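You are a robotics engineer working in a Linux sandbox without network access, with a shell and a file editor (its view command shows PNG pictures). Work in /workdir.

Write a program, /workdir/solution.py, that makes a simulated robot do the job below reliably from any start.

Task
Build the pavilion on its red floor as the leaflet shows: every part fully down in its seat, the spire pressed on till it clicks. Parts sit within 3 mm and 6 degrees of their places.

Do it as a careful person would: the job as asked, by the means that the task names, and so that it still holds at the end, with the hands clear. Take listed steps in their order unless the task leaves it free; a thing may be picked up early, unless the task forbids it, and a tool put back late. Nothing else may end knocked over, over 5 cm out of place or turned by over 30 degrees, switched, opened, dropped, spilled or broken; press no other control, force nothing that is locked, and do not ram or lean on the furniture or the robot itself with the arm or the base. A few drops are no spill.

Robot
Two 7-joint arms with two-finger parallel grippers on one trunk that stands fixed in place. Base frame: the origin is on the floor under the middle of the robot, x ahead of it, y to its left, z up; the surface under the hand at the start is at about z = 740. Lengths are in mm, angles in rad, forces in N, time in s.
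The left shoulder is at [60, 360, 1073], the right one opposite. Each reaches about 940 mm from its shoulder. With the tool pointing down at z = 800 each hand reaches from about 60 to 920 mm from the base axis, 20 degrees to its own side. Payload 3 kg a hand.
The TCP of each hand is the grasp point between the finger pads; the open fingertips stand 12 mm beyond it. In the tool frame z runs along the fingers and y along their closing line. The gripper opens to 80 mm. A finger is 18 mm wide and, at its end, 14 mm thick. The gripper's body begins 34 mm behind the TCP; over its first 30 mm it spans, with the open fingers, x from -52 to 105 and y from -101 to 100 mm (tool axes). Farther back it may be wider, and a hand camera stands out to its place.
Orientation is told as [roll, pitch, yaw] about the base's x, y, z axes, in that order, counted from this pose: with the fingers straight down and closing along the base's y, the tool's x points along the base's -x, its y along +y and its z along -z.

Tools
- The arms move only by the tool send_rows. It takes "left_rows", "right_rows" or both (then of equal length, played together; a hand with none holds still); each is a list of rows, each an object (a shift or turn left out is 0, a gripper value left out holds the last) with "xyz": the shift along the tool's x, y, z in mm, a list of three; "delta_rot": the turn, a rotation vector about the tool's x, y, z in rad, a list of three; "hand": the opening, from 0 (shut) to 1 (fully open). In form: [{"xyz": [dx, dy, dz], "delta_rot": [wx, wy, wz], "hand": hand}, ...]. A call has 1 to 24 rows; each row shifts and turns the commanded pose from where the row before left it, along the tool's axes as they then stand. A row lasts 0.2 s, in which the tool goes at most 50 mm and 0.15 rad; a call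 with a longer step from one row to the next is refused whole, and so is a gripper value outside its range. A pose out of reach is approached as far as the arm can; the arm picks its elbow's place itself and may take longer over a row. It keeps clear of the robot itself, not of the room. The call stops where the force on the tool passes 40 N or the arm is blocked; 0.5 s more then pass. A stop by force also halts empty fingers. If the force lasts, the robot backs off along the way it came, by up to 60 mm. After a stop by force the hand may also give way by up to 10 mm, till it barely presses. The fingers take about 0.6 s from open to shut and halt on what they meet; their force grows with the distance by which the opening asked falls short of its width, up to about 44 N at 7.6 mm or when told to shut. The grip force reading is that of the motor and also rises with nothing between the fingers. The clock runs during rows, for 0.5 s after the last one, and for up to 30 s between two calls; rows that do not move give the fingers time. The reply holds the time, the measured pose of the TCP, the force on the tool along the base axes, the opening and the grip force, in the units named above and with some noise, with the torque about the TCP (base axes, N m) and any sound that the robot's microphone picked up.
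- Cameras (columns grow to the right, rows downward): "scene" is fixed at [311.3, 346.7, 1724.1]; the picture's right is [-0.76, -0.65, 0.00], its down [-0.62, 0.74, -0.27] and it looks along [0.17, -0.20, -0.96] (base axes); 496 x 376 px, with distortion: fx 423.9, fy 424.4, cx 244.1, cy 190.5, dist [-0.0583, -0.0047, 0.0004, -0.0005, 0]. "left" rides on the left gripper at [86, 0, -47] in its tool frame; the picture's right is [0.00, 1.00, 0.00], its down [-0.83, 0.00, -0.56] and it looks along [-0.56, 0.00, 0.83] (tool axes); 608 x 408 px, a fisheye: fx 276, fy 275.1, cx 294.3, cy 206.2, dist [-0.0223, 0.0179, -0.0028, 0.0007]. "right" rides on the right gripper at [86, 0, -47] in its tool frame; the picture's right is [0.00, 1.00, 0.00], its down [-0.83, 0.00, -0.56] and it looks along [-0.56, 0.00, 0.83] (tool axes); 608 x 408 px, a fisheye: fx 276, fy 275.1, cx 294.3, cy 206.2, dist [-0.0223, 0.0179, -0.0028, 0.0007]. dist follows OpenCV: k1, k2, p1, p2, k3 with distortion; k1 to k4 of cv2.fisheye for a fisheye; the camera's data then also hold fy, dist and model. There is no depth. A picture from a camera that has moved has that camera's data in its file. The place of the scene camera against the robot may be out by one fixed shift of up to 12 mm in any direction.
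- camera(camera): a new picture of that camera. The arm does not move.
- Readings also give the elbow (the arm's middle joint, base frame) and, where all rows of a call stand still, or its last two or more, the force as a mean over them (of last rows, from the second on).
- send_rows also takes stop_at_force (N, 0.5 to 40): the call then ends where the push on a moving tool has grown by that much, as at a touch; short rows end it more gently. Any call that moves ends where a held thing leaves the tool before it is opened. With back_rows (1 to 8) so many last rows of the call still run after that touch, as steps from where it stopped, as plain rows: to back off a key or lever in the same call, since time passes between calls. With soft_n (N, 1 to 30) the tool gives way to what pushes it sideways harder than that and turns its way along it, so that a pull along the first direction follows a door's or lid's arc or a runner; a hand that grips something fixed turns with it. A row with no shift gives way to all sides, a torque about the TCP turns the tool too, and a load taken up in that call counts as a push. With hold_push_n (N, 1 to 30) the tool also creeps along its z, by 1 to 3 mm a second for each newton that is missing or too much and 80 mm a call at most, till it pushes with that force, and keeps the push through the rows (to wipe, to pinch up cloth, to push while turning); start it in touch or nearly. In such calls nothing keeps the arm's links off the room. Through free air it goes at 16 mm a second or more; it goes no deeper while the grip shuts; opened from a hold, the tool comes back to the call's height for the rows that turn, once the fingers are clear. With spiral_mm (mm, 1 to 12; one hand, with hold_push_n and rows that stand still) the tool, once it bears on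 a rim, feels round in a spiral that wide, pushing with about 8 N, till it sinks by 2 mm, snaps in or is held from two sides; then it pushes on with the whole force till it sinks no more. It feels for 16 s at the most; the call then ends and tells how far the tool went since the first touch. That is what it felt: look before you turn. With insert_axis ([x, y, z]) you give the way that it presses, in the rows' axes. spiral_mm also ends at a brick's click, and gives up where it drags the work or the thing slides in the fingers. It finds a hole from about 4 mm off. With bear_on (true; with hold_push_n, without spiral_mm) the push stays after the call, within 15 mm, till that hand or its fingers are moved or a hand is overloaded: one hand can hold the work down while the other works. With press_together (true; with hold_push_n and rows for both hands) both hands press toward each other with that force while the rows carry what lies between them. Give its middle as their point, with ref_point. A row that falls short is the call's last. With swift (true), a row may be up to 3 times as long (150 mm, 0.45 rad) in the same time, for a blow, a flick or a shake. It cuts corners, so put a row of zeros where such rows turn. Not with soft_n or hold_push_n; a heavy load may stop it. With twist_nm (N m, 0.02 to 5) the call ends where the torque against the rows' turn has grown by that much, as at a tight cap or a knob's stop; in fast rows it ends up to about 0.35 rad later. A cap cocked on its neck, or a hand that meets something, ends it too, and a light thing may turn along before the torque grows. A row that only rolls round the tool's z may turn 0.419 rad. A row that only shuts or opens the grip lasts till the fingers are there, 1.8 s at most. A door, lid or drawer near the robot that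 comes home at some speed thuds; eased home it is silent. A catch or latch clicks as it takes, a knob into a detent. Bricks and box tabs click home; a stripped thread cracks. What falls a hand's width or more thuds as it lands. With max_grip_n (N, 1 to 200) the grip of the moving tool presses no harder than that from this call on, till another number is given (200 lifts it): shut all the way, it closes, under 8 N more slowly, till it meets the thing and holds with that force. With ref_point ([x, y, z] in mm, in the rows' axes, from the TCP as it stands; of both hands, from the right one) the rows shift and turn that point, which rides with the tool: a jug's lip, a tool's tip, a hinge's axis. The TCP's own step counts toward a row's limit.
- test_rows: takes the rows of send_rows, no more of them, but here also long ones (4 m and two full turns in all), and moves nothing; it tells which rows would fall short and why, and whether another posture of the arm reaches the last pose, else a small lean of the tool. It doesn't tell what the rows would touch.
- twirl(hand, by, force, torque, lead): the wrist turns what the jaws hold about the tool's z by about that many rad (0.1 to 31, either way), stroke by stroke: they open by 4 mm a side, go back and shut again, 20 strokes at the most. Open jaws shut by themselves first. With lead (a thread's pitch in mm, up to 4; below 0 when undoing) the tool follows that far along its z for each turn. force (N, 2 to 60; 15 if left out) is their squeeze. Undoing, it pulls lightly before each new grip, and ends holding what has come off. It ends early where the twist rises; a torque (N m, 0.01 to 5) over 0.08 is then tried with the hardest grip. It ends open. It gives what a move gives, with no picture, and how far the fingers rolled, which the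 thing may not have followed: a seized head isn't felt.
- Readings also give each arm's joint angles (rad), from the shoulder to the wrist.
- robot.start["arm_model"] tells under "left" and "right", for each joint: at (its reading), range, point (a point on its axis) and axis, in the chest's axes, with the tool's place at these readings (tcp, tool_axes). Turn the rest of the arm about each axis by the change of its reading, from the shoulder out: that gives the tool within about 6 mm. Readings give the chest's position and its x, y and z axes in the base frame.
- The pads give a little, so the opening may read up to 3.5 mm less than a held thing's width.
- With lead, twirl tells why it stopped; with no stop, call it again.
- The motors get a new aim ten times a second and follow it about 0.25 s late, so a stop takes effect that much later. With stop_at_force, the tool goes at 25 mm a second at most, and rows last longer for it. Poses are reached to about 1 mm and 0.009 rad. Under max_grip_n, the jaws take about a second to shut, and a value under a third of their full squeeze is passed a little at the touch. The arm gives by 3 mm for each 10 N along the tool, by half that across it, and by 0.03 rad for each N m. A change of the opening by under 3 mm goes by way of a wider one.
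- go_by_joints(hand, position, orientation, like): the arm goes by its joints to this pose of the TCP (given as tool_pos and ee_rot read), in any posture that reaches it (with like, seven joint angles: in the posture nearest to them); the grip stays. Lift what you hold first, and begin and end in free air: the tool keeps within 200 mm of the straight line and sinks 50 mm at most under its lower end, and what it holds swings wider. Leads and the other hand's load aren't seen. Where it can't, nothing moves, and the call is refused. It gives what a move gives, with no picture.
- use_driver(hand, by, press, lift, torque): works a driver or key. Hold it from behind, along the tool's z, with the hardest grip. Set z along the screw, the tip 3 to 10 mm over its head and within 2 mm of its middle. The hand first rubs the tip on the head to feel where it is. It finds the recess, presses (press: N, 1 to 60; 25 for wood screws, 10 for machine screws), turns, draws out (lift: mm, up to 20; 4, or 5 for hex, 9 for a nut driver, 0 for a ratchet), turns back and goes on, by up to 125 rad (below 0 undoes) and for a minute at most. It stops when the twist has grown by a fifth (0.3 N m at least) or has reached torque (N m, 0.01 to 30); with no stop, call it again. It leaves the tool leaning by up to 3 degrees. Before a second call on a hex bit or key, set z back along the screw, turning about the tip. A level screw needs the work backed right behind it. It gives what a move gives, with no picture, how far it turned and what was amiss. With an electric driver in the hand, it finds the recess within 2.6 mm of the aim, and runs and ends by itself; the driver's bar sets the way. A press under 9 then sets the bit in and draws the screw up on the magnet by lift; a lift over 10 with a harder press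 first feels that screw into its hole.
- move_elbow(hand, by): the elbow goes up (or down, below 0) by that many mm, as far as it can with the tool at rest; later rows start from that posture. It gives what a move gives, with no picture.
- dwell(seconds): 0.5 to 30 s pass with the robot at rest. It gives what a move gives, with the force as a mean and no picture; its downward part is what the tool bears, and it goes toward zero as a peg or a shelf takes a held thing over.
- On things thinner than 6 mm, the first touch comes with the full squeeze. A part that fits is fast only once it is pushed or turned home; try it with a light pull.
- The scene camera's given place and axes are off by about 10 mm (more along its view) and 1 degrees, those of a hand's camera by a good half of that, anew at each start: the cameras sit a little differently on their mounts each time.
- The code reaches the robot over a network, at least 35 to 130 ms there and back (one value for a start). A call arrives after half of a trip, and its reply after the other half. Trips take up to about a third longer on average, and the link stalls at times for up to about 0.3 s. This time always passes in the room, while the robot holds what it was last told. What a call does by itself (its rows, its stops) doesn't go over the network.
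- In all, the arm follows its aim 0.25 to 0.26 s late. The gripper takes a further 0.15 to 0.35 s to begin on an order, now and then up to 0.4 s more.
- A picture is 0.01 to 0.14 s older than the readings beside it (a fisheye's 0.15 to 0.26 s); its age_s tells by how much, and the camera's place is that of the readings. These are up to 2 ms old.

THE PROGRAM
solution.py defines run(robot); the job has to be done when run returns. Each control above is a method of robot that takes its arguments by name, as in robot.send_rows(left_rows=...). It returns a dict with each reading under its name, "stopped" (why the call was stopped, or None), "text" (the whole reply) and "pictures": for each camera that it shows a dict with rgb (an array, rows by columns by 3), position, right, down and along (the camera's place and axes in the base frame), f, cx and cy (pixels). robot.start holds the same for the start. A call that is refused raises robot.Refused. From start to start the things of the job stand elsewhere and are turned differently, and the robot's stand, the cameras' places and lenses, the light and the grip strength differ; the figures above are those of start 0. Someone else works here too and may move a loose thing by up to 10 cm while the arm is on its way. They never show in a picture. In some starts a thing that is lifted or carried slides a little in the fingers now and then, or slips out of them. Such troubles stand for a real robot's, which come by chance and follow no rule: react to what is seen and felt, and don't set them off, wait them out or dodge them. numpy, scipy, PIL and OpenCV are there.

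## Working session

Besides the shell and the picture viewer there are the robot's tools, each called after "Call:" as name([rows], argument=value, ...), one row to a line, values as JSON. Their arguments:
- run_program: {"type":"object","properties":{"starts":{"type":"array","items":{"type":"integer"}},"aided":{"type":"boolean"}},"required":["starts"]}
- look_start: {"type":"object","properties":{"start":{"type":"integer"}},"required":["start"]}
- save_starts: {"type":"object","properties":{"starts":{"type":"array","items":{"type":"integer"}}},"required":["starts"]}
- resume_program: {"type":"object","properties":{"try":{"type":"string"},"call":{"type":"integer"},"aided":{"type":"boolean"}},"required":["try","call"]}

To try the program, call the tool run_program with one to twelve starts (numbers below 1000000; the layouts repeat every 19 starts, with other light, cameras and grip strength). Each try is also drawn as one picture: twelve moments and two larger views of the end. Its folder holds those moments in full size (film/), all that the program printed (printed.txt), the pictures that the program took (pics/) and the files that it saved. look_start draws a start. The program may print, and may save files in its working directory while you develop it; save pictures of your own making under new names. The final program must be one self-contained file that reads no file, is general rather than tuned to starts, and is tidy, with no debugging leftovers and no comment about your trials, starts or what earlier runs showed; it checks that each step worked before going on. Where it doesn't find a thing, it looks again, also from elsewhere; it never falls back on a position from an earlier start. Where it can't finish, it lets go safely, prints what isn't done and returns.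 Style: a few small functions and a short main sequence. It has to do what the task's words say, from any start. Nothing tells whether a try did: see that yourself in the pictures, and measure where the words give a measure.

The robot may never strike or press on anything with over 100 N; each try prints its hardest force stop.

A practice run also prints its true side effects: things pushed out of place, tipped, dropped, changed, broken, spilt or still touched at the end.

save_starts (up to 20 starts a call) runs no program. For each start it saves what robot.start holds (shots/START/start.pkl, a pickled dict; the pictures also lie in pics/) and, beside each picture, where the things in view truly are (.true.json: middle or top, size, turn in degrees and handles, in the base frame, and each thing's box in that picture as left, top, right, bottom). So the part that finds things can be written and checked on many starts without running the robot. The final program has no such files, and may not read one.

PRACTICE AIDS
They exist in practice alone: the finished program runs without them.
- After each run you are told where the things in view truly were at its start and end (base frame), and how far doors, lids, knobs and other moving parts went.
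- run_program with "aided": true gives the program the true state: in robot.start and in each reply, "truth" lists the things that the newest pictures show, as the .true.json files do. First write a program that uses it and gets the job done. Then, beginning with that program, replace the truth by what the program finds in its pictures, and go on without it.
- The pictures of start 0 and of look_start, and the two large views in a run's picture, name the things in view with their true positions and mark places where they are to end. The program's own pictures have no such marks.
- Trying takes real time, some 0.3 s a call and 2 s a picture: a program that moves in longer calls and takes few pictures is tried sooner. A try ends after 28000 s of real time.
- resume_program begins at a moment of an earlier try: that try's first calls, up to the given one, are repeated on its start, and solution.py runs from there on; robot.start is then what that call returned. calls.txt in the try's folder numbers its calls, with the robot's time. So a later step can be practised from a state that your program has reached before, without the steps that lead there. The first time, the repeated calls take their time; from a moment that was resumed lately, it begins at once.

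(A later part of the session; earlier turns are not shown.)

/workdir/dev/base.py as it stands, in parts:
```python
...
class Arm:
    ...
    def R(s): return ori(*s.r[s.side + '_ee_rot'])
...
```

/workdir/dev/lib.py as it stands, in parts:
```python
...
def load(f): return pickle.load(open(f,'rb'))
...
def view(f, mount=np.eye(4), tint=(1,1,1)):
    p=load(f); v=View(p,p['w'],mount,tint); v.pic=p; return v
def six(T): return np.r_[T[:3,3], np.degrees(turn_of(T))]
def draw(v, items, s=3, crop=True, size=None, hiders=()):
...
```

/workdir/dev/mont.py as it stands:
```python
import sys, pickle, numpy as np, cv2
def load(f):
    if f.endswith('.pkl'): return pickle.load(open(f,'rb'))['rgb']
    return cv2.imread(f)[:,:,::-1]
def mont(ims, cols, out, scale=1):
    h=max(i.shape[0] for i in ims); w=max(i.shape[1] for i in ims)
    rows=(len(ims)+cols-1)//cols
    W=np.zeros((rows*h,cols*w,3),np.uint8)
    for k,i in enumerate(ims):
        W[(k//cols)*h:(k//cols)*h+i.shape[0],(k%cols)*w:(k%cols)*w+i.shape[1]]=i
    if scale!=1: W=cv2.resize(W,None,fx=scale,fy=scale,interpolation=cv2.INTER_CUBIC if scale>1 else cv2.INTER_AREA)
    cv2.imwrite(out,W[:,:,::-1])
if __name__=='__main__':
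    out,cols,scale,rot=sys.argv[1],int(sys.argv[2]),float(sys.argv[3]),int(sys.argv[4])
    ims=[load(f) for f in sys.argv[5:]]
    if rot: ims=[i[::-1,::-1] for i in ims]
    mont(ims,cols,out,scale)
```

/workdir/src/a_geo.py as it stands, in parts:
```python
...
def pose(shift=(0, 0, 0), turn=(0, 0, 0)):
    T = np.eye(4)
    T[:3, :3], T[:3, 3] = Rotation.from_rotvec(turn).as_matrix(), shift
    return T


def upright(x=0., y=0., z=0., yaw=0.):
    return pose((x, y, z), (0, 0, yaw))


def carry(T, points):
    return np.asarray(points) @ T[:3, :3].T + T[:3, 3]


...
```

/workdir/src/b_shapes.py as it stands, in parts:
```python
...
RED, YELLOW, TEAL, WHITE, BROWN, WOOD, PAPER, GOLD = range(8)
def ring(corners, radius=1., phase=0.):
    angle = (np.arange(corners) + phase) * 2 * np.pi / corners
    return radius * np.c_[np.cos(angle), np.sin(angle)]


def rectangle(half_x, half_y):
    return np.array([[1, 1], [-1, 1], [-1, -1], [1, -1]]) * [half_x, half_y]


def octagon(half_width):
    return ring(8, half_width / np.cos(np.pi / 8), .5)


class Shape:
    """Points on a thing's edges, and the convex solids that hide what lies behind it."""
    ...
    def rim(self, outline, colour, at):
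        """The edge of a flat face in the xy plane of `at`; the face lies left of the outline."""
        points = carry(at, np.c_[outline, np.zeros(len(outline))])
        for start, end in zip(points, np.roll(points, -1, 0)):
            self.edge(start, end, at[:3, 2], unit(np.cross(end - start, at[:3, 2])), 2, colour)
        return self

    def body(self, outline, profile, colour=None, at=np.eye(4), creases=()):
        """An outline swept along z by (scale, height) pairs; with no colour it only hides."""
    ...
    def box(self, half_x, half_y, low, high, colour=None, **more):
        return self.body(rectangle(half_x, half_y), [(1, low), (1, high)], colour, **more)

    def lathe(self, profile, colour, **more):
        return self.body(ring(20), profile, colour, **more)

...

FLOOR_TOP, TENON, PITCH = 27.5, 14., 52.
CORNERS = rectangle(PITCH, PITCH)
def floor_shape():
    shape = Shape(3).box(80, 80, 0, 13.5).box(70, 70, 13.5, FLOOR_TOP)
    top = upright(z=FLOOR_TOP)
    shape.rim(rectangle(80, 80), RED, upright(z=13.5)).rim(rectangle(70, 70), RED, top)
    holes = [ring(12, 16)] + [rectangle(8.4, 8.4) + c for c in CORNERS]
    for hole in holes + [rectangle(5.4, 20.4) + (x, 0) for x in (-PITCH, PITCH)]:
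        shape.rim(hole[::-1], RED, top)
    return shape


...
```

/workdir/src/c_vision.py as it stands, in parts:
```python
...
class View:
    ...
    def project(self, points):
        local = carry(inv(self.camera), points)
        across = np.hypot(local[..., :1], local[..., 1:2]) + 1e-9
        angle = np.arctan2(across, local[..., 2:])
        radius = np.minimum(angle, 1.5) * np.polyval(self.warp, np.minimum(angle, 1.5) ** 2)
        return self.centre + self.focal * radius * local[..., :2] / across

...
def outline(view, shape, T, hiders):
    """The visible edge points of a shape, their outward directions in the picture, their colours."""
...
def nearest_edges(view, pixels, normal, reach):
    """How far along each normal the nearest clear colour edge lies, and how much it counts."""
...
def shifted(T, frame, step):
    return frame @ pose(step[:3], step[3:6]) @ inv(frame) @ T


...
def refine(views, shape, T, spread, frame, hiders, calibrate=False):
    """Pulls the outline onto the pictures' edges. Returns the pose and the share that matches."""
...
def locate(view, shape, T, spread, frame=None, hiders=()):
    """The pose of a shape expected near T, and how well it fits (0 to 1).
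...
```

View /tmp/v/a.png

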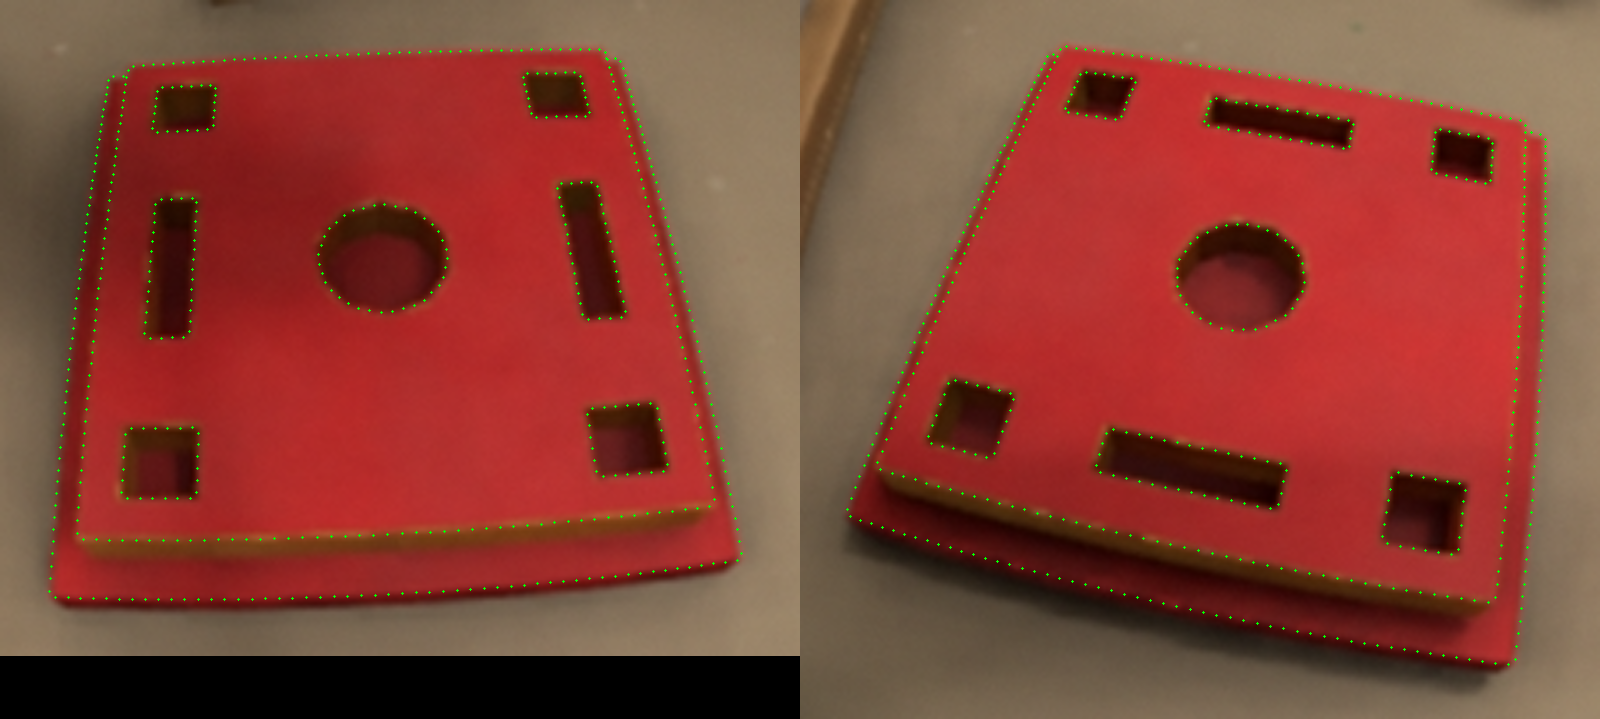

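```bash
cd /workdir; cat > dev/dims.py <<'EOF'
exec(open('/workdir/dev/lib.py').read())
def bundle(make, d0, groups, dsig, iters=(3,2,2,2), verbose=True):
    """groups: list of dict(views,T,spread,hiders,cal,frame). Shared dims d."""
    d=np.array(d0,float); dsig=np.broadcast_to(np.array(dsig,float),d.shape)
    for reach in iters:
        S=make(d); Ss=[make(d+1e-3*e) for e in np.eye(len(d))]
        D=np.array([(s.edges[:,:3]-S.edges[:,:3])/1e-3 for s in Ss])
        key={tuple(p):i for i,p in enumerate(S.edges[:,:3])}
        H=np.diag(1/dsig**2); g=(d-d0)/dsig**2; qs=[]
        for G in groups:
            sp=np.array(G['spread'],float); fr=G.get('frame',G['T']); hid=G.get('hiders',())
            G['T'],q=refine(G['views'],S,G['T'],sp,fr,hid,G.get('cal',False)); qs.append(q); T=G['T']
            sc=np.r_[sp,np.multiply(G.get('cal',False),[15,15,15,.02,.02,.02])]; free=np.flatnonzero(sc)
            J=[];R=[];W=[]
            for v in G['views']:
                P,n,_=outline(v,S,T,hid)
                if len(P)<8: continue
                idx=[key[tuple(p)] for p in P]; u=v.project(carry(T,P)); off,w=nearest_edges(v,u,n,reach)
                cols=[((v.project(carry(T,P+1e-2*Dk[idx]))-u)*n).sum(1)/1e-2 for Dk in D]
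                m=v.mount
                for f in free:
                    s=np.zeros(12); s[f]=1e-4*sc[f]; v.mount=m@pose(s[6:9],s[9:])
                    cols.append(((v.project(carry(shifted(T,fr,s),P))-u)*n).sum(1)/1e-4)
                v.mount=m
                J.append(np.array(cols).T);R.append(-off);W.append(w/(1+(off/(.35*reach))**2))
            J=np.vstack(J);R=np.concatenate(R);W=np.concatenate(W); A=(J.T*W)@J; b=(J.T*W)@R; k=len(d)
            Ai=np.linalg.inv(A[k:,k:]+np.eye(len(free))); H+=A[:k,:k]-A[:k,k:]@Ai@A[k:,:k]; g+=b[:k]-A[:k,k:]@Ai@b[k:]
        d=d-np.linalg.solve(H,g)
    if verbose: print('d',d,'\n  sd',np.sqrt(np.diag(np.linalg.inv(H)))*.5,'q',np.mean(qs).round(3),np.min(qs).round(2))
    return d
EOF
cat > dev/t6.py <<'EOF'
exec(open('/workdir/dev/dims.py').read())
p=load('data/0/C0.pkl'); print(list(p['right']),list(p['position']),p['f'],p['cx'],p['dist'])
def make(d):
    base,zb,top,rad,sock,sw,sl,pitch,sp=d
    shape = Shape(3.03).box(base, base, 0, zb).box(top, top, zb, FLOOR_TOP)
    t = upright(z=FLOOR_TOP)
    shape.rim(rectangle(base, base), RED, upright(z=zb)).rim(rectangle(top, top), RED, t)
    holes = [ring(12, rad)] + [rectangle(sock, sock) + c for c in rectangle(pitch,pitch)]
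    for hole in holes + [rectangle(sw, sl) + (x, 0) for x in (-sp, sp)]:
        shape.rim(hole[::-1], RED, t)
    return shape
cals=load('data/cals.pkl'); G=[]
for k in range(19):
    m,T=cals[k]; V=[view(f'data/{k}/{n}.pkl',m) for n in 'C0 C1 C2 C3 S0 S1 S2 S3 B0 B1 roof urn dome spire'.split()]
    G.append(dict(views=V,T=T,spread=[20,20,20,0,0,.1],cal=True))
d=bundle(make,[80,13.5,70,16,8.4,5.4,20.4,52,52],G,2)
for k,g in enumerate(G):
    T=load(f'data/{k}/T.pkl')['pavilion floor']; T0=upright(*T['centre'][:2],740,np.radians(T['yaw']))
    print(k,'err',six(inv(T0)@g['T'])[[0,1,2,5]],'cal',six(g['views'][0].mount))
    cals[k]=(g['views'][0].mount,g['T'])
pickle.dump(cals,open('data/cals.pkl','wb'))
EOF
time python3 dev/t6.py
```

```text
[np.float64(-0.9638), np.float64(0.2668), np.float64(0.0005)] [np.float64(407.7), np.float64(83.5), np.float64(974.5)] 276.0 294.3 [-0.02  0.02 -0.    0.  ]
d [80.02 12.38 70.26 16.03  8.38  5.36 20.4  52.   52.01] 
  sd [0.   0.01 0.   0.01 0.   0.01 0.01 0.   0.01] q 0.948 0.91
0 err [ 0.15 -0.2  -0.94  0.22] cal [ 4.55  3.57 13.8   0.02  0.45  0.13]
1 err [ 0.84  0.33 -1.3  -0.17] cal [-1.6   4.91  0.76  0.05  0.18  0.52]
2 err [ 0.44 -0.73 -0.68 -0.33] cal [  1.05  -2.36 -10.03   0.23   0.3    0.23]
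3 err [ 0.61  0.28 -0.79 -0.39] cal [-3.18 -5.09  0.94 -0.09 -0.29  0.12]
4 err [-0.18 -0.2  -0.25  0.35] cal [ 0.1  -4.49 -2.61 -0.3   0.16  0.27]
5 err [-0.09  0.45 -0.59 -0.36] cal [ 0.01  3.17 -1.17 -0.59  0.35  0.14]
6 err [-0.1   0.26 -0.13  0.14] cal [ 5.42 -1.89 -2.19 -0.15  0.02 -0.36]
7 err [-0.78  0.01 -0.32 -0.35] cal [ 4.94 -1.25  7.5  -0.06  0.02 -0.25]
8 err [ 0.48  0.67 -0.21 -0.14] cal [ -1.51   2.14 -19.35  -0.01   0.71   0.21]
9 err [ 0.07  0.57 -1.32  0.32] cal [-4.48 -2.92 -0.45 -0.99 -0.01 -0.25]
10 err [ 0.21  0.66 -1.44 -0.09] cal [-3.08  0.66 -4.27  0.03  0.2  -0.78]
11 err [ 0.81 -0.03 -0.08 -0.45] cal [ 1.02  0.66 -7.59 -0.23  0.21 -0.19]
12 err [ 0.23  0.6  -0.16  0.49] cal [ 2.19  0.41  3.56  0.15  0.41 -0.29]
13 err [ 0.38 -0.21 -1.03 -0.46] cal [-1.78  1.96 -6.78  0.23  0.32  0.42]
14 err [ 0.2  -0.48 -0.85  0.27] cal [-0.74 -2.58  0.1  -0.61  0.32 -0.51]
15 err [-0.17 -0.43 -0.43  0.06] cal [-2.07 -0.93 -0.93 -0.27  0.03 -0.47]
16 err [ 0.17  0.56 -0.53 -0.06] cal [ 2.37  0.65  4.43 -0.27 -0.24  0.48]
17 err [ 1.    0.61 -0.96  0.25] cal [ 1.81  8.04  9.65  0.61 -0.3   0.12]
18 err [ 0.49 -0.29 -0.14 -0.4 ] cal [-3.2  -2.24  3.64 -0.44  0.05 -0.02]
real	0m31.475s
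user	0m37.635s
sys	0m1.337s
```

```bash
cd /workdir; python3 - <<'EOF'
import re
s=open('src/b_shapes.py').read()
s=s.replace("FLOOR_TOP, TENON, PITCH = 27.5, 14., 52.","FLOOR_TOP, TENON, PITCH = 28., 14., 52.")
s=s.replace("box(80, 80, 0, 13.5).box(70, 70, 13.5, FLOOR_TOP)","box(80, 80, 0, 13).box(70, 70, 13, FLOOR_TOP)").replace("upright(z=13.5)).rim(rectangle(70, 70)","upright(z=13)).rim(rectangle(70.2, 70.2)")
open('src/b_shapes.py','w').write(s)
EOF
cat > dev/t7.py <<'EOF'
exec(open('/workdir/dev/dims.py').read())
cals=load('data/cals.pkl'); CAL0=cals[0][0]
def tpose(t,z): return upright(*t['centre'][:2],z,np.radians(t['yaw']))
def groups(name,shape,views,spread,extra=()):
    G=[]
    for k in range(19):
        m,Tf=cals[k]; t=load(f'data/{k}/T.pkl')[name]
        V=[view(f'data/{k}/{n}.pkl',m) for n in views]
        G.append(dict(views=V,T=tpose(t,Tf[2,3]-.5),spread=spread))
    for f in extra:
        v=view(f,CAL0); t=[x for x in v.pic['truth'] if x['name']==name][0]
        G.append(dict(views=[v],T=tpose(t,cals[0][1][2,3]-.5),spread=spread))
    return G
def roof(d):
    c,r,sp,zt,hole,pitch,drum,zd=d
    arc = np.linspace(-1.3, 1.3, 7)
    side = np.vstack([np.c_[c + r * np.cos(arc), y*sp + r * np.sin(arc)] for y in np.arange(-2.5,3)])
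    quarter = np.array([[0, 1], [-1, 0]])
    outline = np.vstack([side @ np.linalg.matrix_power(quarter, k) for k in range(4)])
    shape = Shape(30).box(72, 72, 0, zt).rim(outline, RED, upright(z=zt))
    for corner in rectangle(pitch,pitch):
        shape.rim(octagon(hole)[::-1] + corner, RED, upright(z=zt))
    shape.spacing=3.1
    shape.body(octagon(drum), [(1, zt), (1, zd)], WHITE, creases=(0, 1))
    return shape.lathe([(5.6, 34), (5.6, 41), (2.7, 46)], None)
VV='C0 C1 C2 C3 roof urn dome spire'.split()
G=groups('pavilion roof',None,VV,[3,3,0,0,0,.05],['runs/007_start0/roof_pre.pkl','runs/007_start0/roof_at.pkl'])
d=bundle(roof,[62.5,11,22,12,6.4,52,26,34],G,2); ims=[draw(g['views'][0],[(roof(d),g['T'])],size=600) for g in G[-2:]]
Z=[0,4,9,15,21,27,33,39,44]
def dome(d): return Shape(30).lathe(list(zip(d[:10],Z+[d[10]])),YELLOW).lathe([(d[11],d[10]),(d[11],57),(1.5,d[12])],GOLD)
G=groups('onion dome',None,VV+['S0','S1','S2'],[3,3,0,0,0,0],['runs/008_start0/dome_pre.pkl','runs/008_start0/dome_at.pkl','runs/004_start0/dome.pkl'])
d=bundle(dome,[20,23,25.3,26.5,26,24,20,14.5,11,8.8,48,3.4,60],G,1.); ims+=[draw(g['views'][0],[(dome(d),g['T'])],size=600) for g in G[-3:]]
ims.append(load('runs/004_start0/leaf_5.pkl')['rgb'][::-1,::-1])
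mont(ims,3,'/tmp/v/a.png')
EOF
time python3 dev/t7.py
```

```text
d [64.27 10.53 22.51 11.99  6.24 52.01 26.   34.31] 
  sd [0.02 0.02 0.01 0.01 0.01 0.01 0.01 0.01] q 0.898 0.44
d [22.64 24.1  25.67 27.11 27.09 25.84 22.75 18.41 13.08  7.86 50.61  2.9  57.95] 
  sd [0.03 0.05 0.04 0.03 0.03 0.03 0.03 0.04 0.07 0.06 0.04 0.01 0.06] q 0.761 0.03
real	0m22.444s
user	0m21.240s
sys	0m1.384s
```

View /tmp/v/a.png

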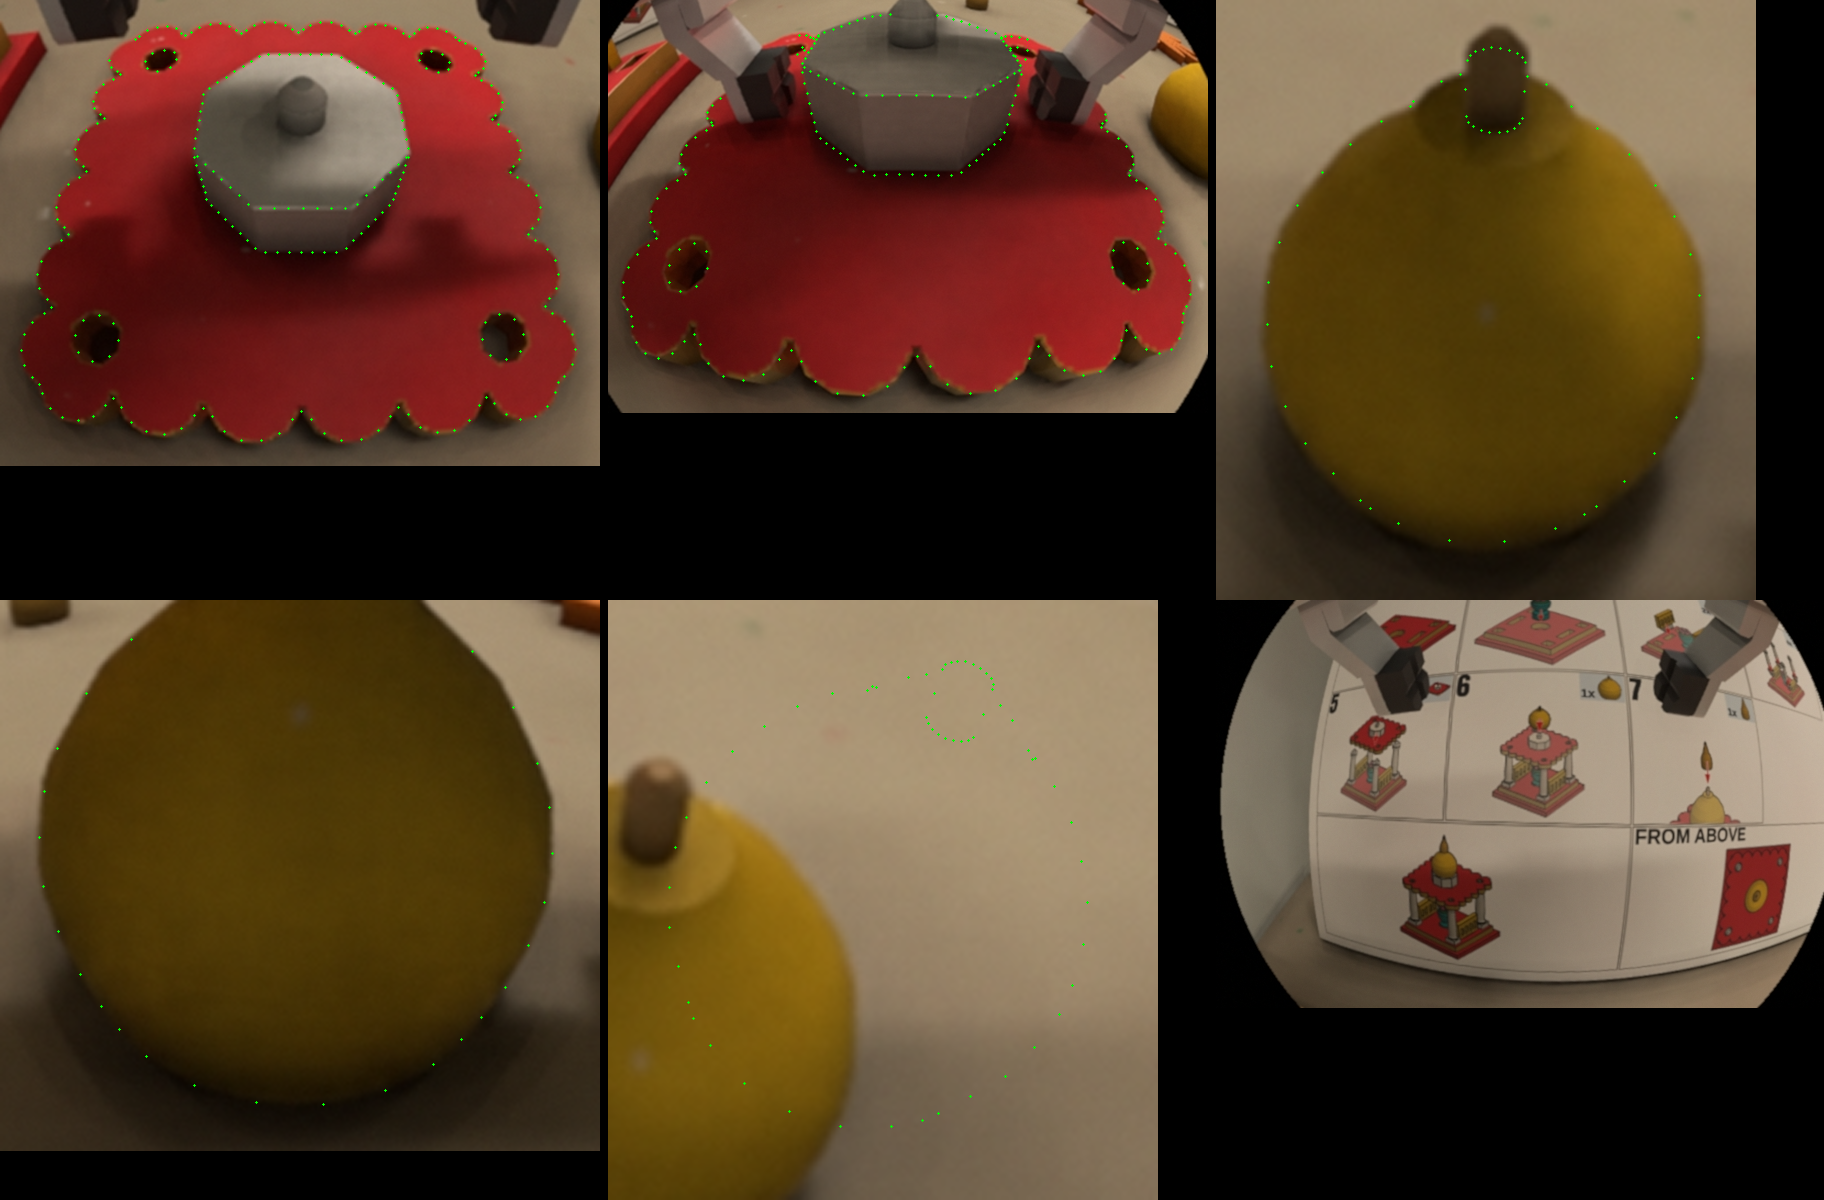

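```bash
cd /workdir; cat > dev/t8.py <<'EOF'
exec(open('/workdir/dev/t7.py').read().split('def roof')[0])
VV='C0 C1 C2 C3 roof urn dome spire'.split()
Z=[0,4,9,15,21,27,33,39,44]
ims=[]
for ph in (0,.5):
  def dome(d): return Shape(3.3).body(ring(10,1,ph),list(zip(d[:10],Z+[d[10]])),YELLOW).lathe([(d[11],d[10]),(d[11],d[13]),(1.8,d[12])],GOLD)
  G=groups('onion dome',None,VV+['S0','S1','S2'],[3,3,0,0,0,0.001],['runs/008_start0/dome_pre.pkl','runs/008_start0/dome_at.pkl']*5)
  d=bundle(dome,[22.6,24.5,26.3,27.5,27.5,26.2,23,18.6,13.2,8.8,50,3.2,60.5,58],G,1.)
  if ph==0: ims+=[draw(g['views'][0],[(dome(d),g['T'])],size=600) for g in G[-2:]]
for ph in (0,.5):
  def urn(d): return Shape(3.3).body(ring(10,1,ph),[(d[0]-1.3,0),(d[0],1.5),(d[0],d[1]),(d[2],d[3]),(d[4],40),(d[5],46),(d[6],52),(d[7],55.5)],TEAL).lathe([(14, 55.5), (14.5, 66), (5, 72)], None)
  G=groups('flower urn',None,VV+['S0','S1','S2'],[3,3,0,0,0,0.001],['runs/008_start0/urn_pre.pkl','runs/008_start0/urn_at.pkl']*5)
  d=bundle(urn,[15,18,8.8,25,17.5,18.3,17.5,15],G,1.)
  if ph==0: ims+=[draw(g['views'][0],[(urn(d),g['T'])],size=600) for g in G[-2:]]
def spire(d): return Shape(1.7).lathe(list(zip(d,[0,6,11,18,28,35.5])),BROWN)
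G=groups('spire',None,VV+['S0','S1','S2'],[3,3,0,0,0,0],['runs/008_start0/spire_pre.pkl','runs/008_start0/spire_at.pkl']*5)
d=bundle(spire,[8.1,8.4,7.8,5,2.6,1],G,1.); ims+=[draw(g['views'][0],[(spire(d),g['T'])],size=600) for g in G[-2:]]
mont(ims,3,'/tmp/v/a.png')
EOF
time python3 dev/t8.py
```

```text
d [23.47 24.49 25.97 27.52 27.66 26.25 23.14 18.68 13.46  8.05 50.71  2.96 59.99 57.48] 
  sd [0.02 0.04 0.03 0.02 0.02 0.02 0.02 0.03 0.04 0.05 0.03 0.01 0.03 0.09] q 0.703 0.43
d [23.46 24.59 26.43 27.49 27.45 26.41 22.83 18.96 13.7   8.13 50.74  2.95 60.02 57.5 ] 
  sd [0.02 0.03 0.02 0.02 0.02 0.02 0.03 0.02 0.04 0.05 0.03 0.01 0.03 0.09] q 0.696 0.42
d [15.12 18.52  9.35 23.87 17.99 18.62 17.99 13.9 ] 
  sd [0.01 0.07 0.14 0.26 0.02 0.02 0.02 0.19] q 0.837 0.74
d [15.1  18.59  9.51 23.51 17.96 18.44 17.99 14.14] 
  sd [0.01 0.07 0.15 0.29 0.02 0.02 0.02 0.3 ] q 0.805 0.63
d [8.21 8.91 8.27 5.53 2.93 0.39] 
  sd [0.01 0.01 0.01 0.02 0.02 0.02] q 0.869 0.62
real	0m48.961s
user	0m47.429s
sys	0m1.679s
```

View /tmp/v/a.png

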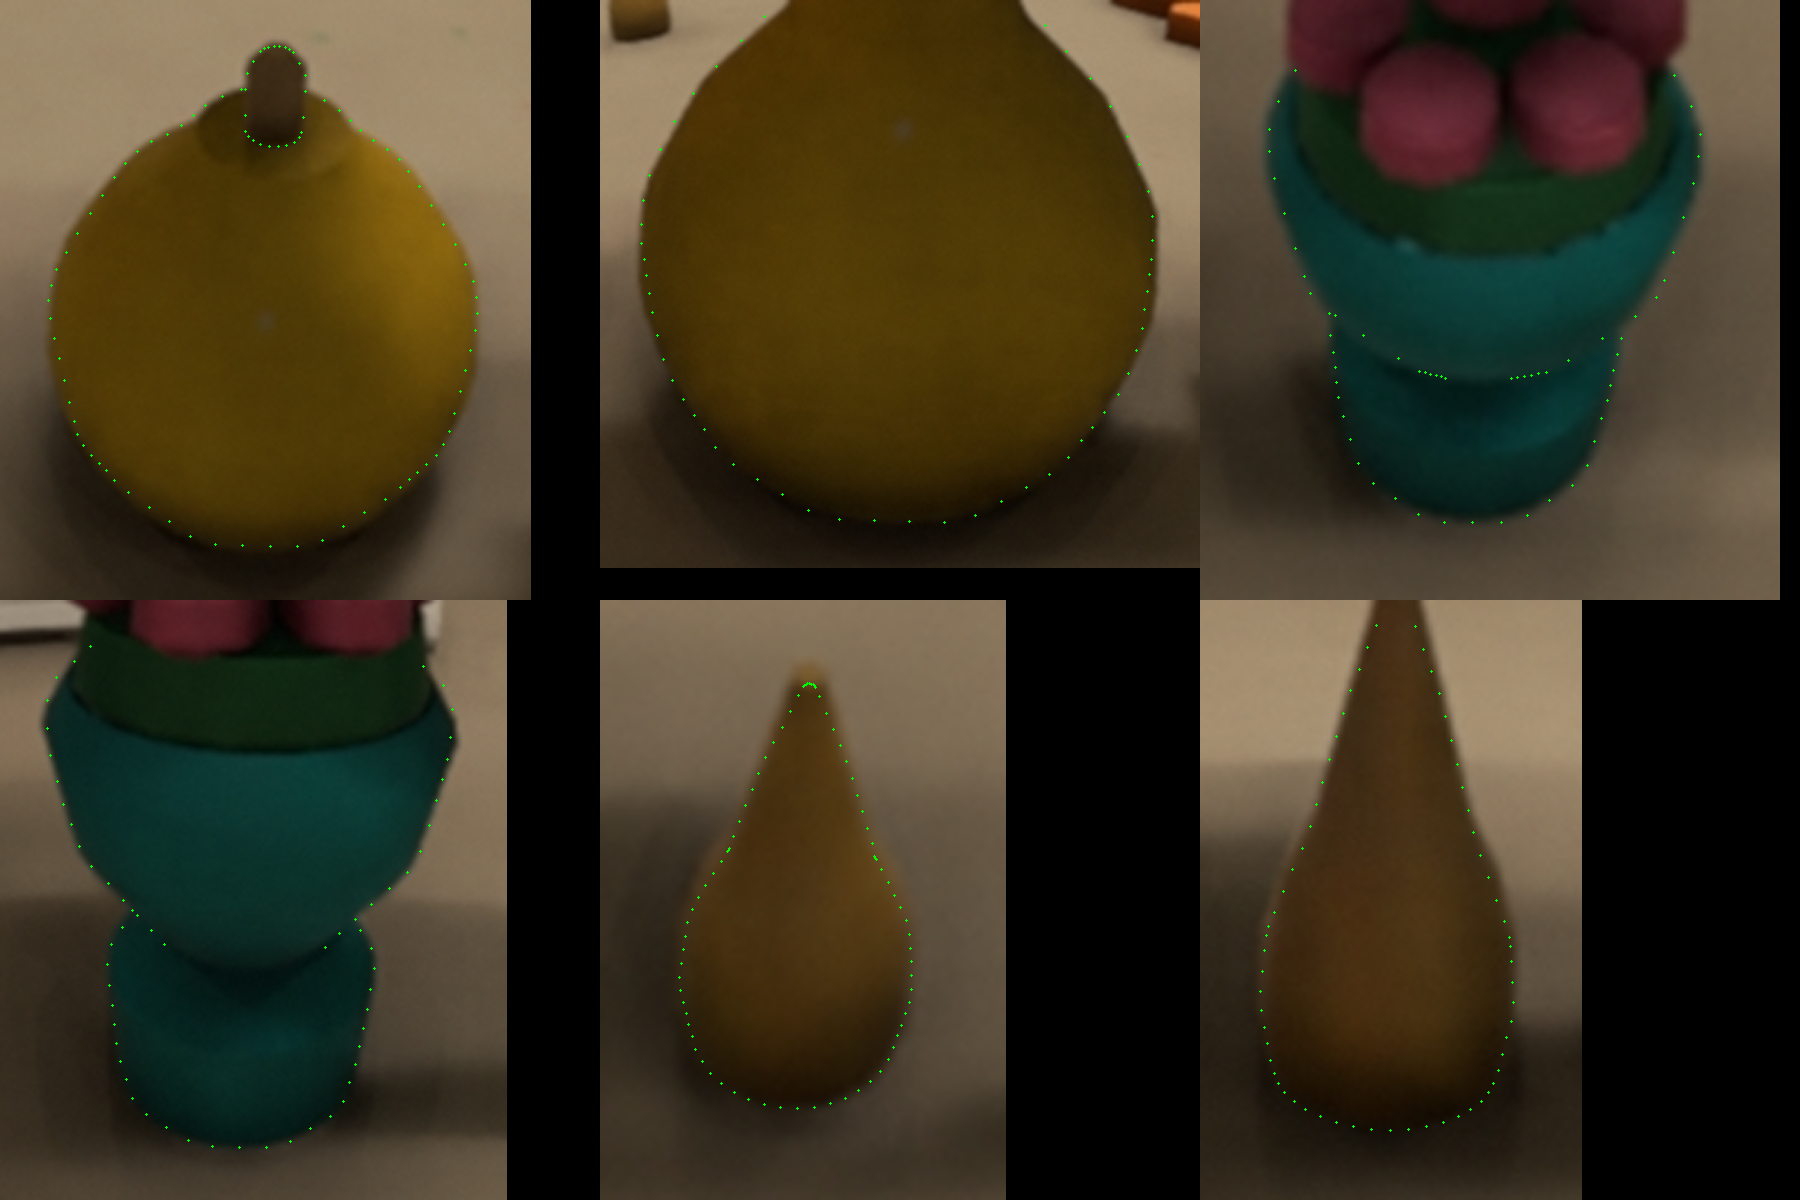

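```bash
cd /workdir; cat > dev/t9.py <<'EOF'
exec(open('/workdir/dev/t7.py').read().split('def roof')[0])
def alltruth(k,name):
    out={}
    for n in 'S0 S1 S3 B0 B1'.split():
        for t in load(f'data/{k}/{n}.pkl')['truth']:
            if t['name']==name: out[tuple(np.round(np.array(t['centre'][:2])/20))]=t
    return list(out.values())
def pillar(d):
    ten,zt,pl,zp,r0,z0,r1,r2,r3,r4,z4,r5,z5,rc,zc,zc2,rp,zpin,top=d
    shape = Shape(2.07).box(ten, ten, .5, zt, WHITE).box(pl, pl, zt, zp, WHITE)
    shape.lathe([(r0, zp), (r0, z0)], GOLD, creases=(0, 1))
    shape.lathe([(10, z0), (r1, 34), (r2, 55), (r3, 75), (r4, z4), (r5, z5), (r5, zc)], WHITE)
    shape.lathe([(rc, zc), (rc, zc2)], GOLD, creases=(0, 1))
    return shape.lathe([(9.5, zc2), (9, 116)], None).lathe([(rp, 116), (rp, zpin), (2.7, top)], WHITE)
d0=[7.5,14,12,26,10.8,28,8.6,9,8.5,7.4,98,10,106,11,112,114.5,5.6,121,126]
P=pillar(d0); G=[]
for k in range(0,19,2):
    m,Tf=cals[k]; V=[view(f'data/{k}/{n}.pkl',m) for n in 'B0 B1 C0 C1 C3'.split()]
    ts=[tpose(t,Tf[2,3]-.5+8) for t in alltruth(k,'foam pillar')]
    for T in ts: G.append(dict(views=V,T=T,spread=[2,2,0,0,0,.03],hiders=[(P,o) for o in ts if o is not T]))
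H=[]
for r in ('007','008'):
  for i in range(4):
    for n in ('pre','at','above','held'):
        v=view(f'runs/{r}_start0/pil{i}_{n}.pkl',CAL0)
        ts=[t for t in v.pic['truth'] if t['name']=='foam pillar']
        if not ts: continue
        t=min(ts,key=lambda t:np.hypot(*(np.array(t['centre'][:2])-v.tool[:2,3])))
        if t['tilt']>2 or np.hypot(*(np.array(t['centre'][:2])-v.tool[:2,3]))>10: continue
        T=tpose(t,t['centre'][2]-63-1); sp=[2,2,2,.01,.03,.05] if n in('above','held') else [2,2,1,0,0,.05]
        T,q=locate(v,P,T,sp); H.append(dict(views=[v],T=T,spread=sp,n=n))
print(len(G),len(H))
d=bundle(pillar,d0,G+H*2,.7)
sel=[H[0],H[1],H[2],H[3],H[6],H[-2]]
ims=[draw(g['views'][0],[(pillar(d),g['T'])],size=800) for g in sel]
cv2.imwrite('/tmp/v/a.png',np.hstack([np.pad(i,((0,800-i.shape[0]+2),(0,4),(0,0))) for i in ims])[...,::-1])
def rail(d):
    tx,ty,zt,bx,by,zb,aw,az0,az1,sp=d
    shape = Shape(2.53).box(tx, ty, .5, zt, WHITE).box(bx, by, zt, zb, YELLOW)
    arch = np.vstack([[(-aw, az0), (aw, az0)], ring(12, aw)[:7] + (0, az1)])
    for face, y in product((0, np.pi), (-1.5, -.5, .5, 1.5)):
        shape.rim(arch[::-1], YELLOW, upright(yaw=face) @ pose((bx, y*sp, 0), np.ones(3) * 2 * np.pi / 3 ** 1.5))
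    return shape
d0=[4.5,19.5,14.5,5,35,54.5,5,22.5,37.5,16]; P=rail(d0); G=[];H=[]
for k in range(0,19):
    m,Tf=cals[k]; V=[view(f'data/{k}/{n}.pkl',m) for n in 'B0 B1 C0 C1 C3'.split()]
    ts=[tpose(t,Tf[2,3]-.5+8) for t in alltruth(k,'foam railing')]
    for T in ts: G.append(dict(views=V,T=T,spread=[2,2,0,0,0,.03],hiders=[(P,o) for o in ts if o is not T]))
for r in ('007','008'):
  for i in range(2):
    for n in ('pre','at','above','held'):
        v=view(f'runs/{r}_start0/rail{i}_{n}.pkl',CAL0)
        ts=[t for t in v.pic['truth'] if t['name']=='foam railing']
        if not ts: continue
        t=min(ts,key=lambda t:np.hypot(*(np.array(t['centre'][:2])-v.tool[:2,3])))
        if t['tilt']>2 or np.hypot(*(np.array(t['centre'][:2])-v.tool[:2,3]))>10: continue
        T=tpose(t,t['centre'][2]-27.5-1); sp=[2,2,2,.03,.01,.05] if n in('above','held') else [2,2,1,0,0,.05]
        T,q=locate(v,P,T,sp); H.append(dict(views=[v],T=T,spread=sp,n=n))
d=bundle(rail,d0,G+H*2,.7)
ims=[draw(g['views'][0],[(rail(d),g['T'])],size=500) for g in [H[0],H[1],H[2],H[3],G[0]]]
im=cv2.imread('/tmp/v/a.png'); b=np.hstack([np.pad(i,((0,502-i.shape[0]),(0,4),(0,0))) for i in ims])[...,::-1]; W=max(im.shape[1],b.shape[1])
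cv2.imwrite('/tmp/v/a.png',np.vstack([np.pad(x,((0,0),(0,W-x.shape[1]),(0,0))) for x in (im,b)]))
EOF
time python3 dev/t9.py
```

```text
40 28
d [  7.37  15.59  11.83  28.08  11.29  29.13   8.84   9.4    8.83   8.05  98.38  10.42 106.56  11.55 113.51 115.33   5.67 122.17 126.4 ] 
  sd [0.02 0.03 0.01 0.02 0.01 0.02 0.01 0.01 0.01 0.01 0.07 0.02 0.11 0.01 0.01 0.01 0.01 0.04 0.02] q 0.616 0.46
d [ 2.78 19.96 16.71  4.78 34.85 55.79  4.64 24.8  39.1  16.01] 
  sd [0.03 0.03 0.02 0.   0.01 0.02 0.01 0.03 0.03 0.01] q 0.866 0.71
real	0m53.487s
user	0m52.855s
sys	0m0.712s
```

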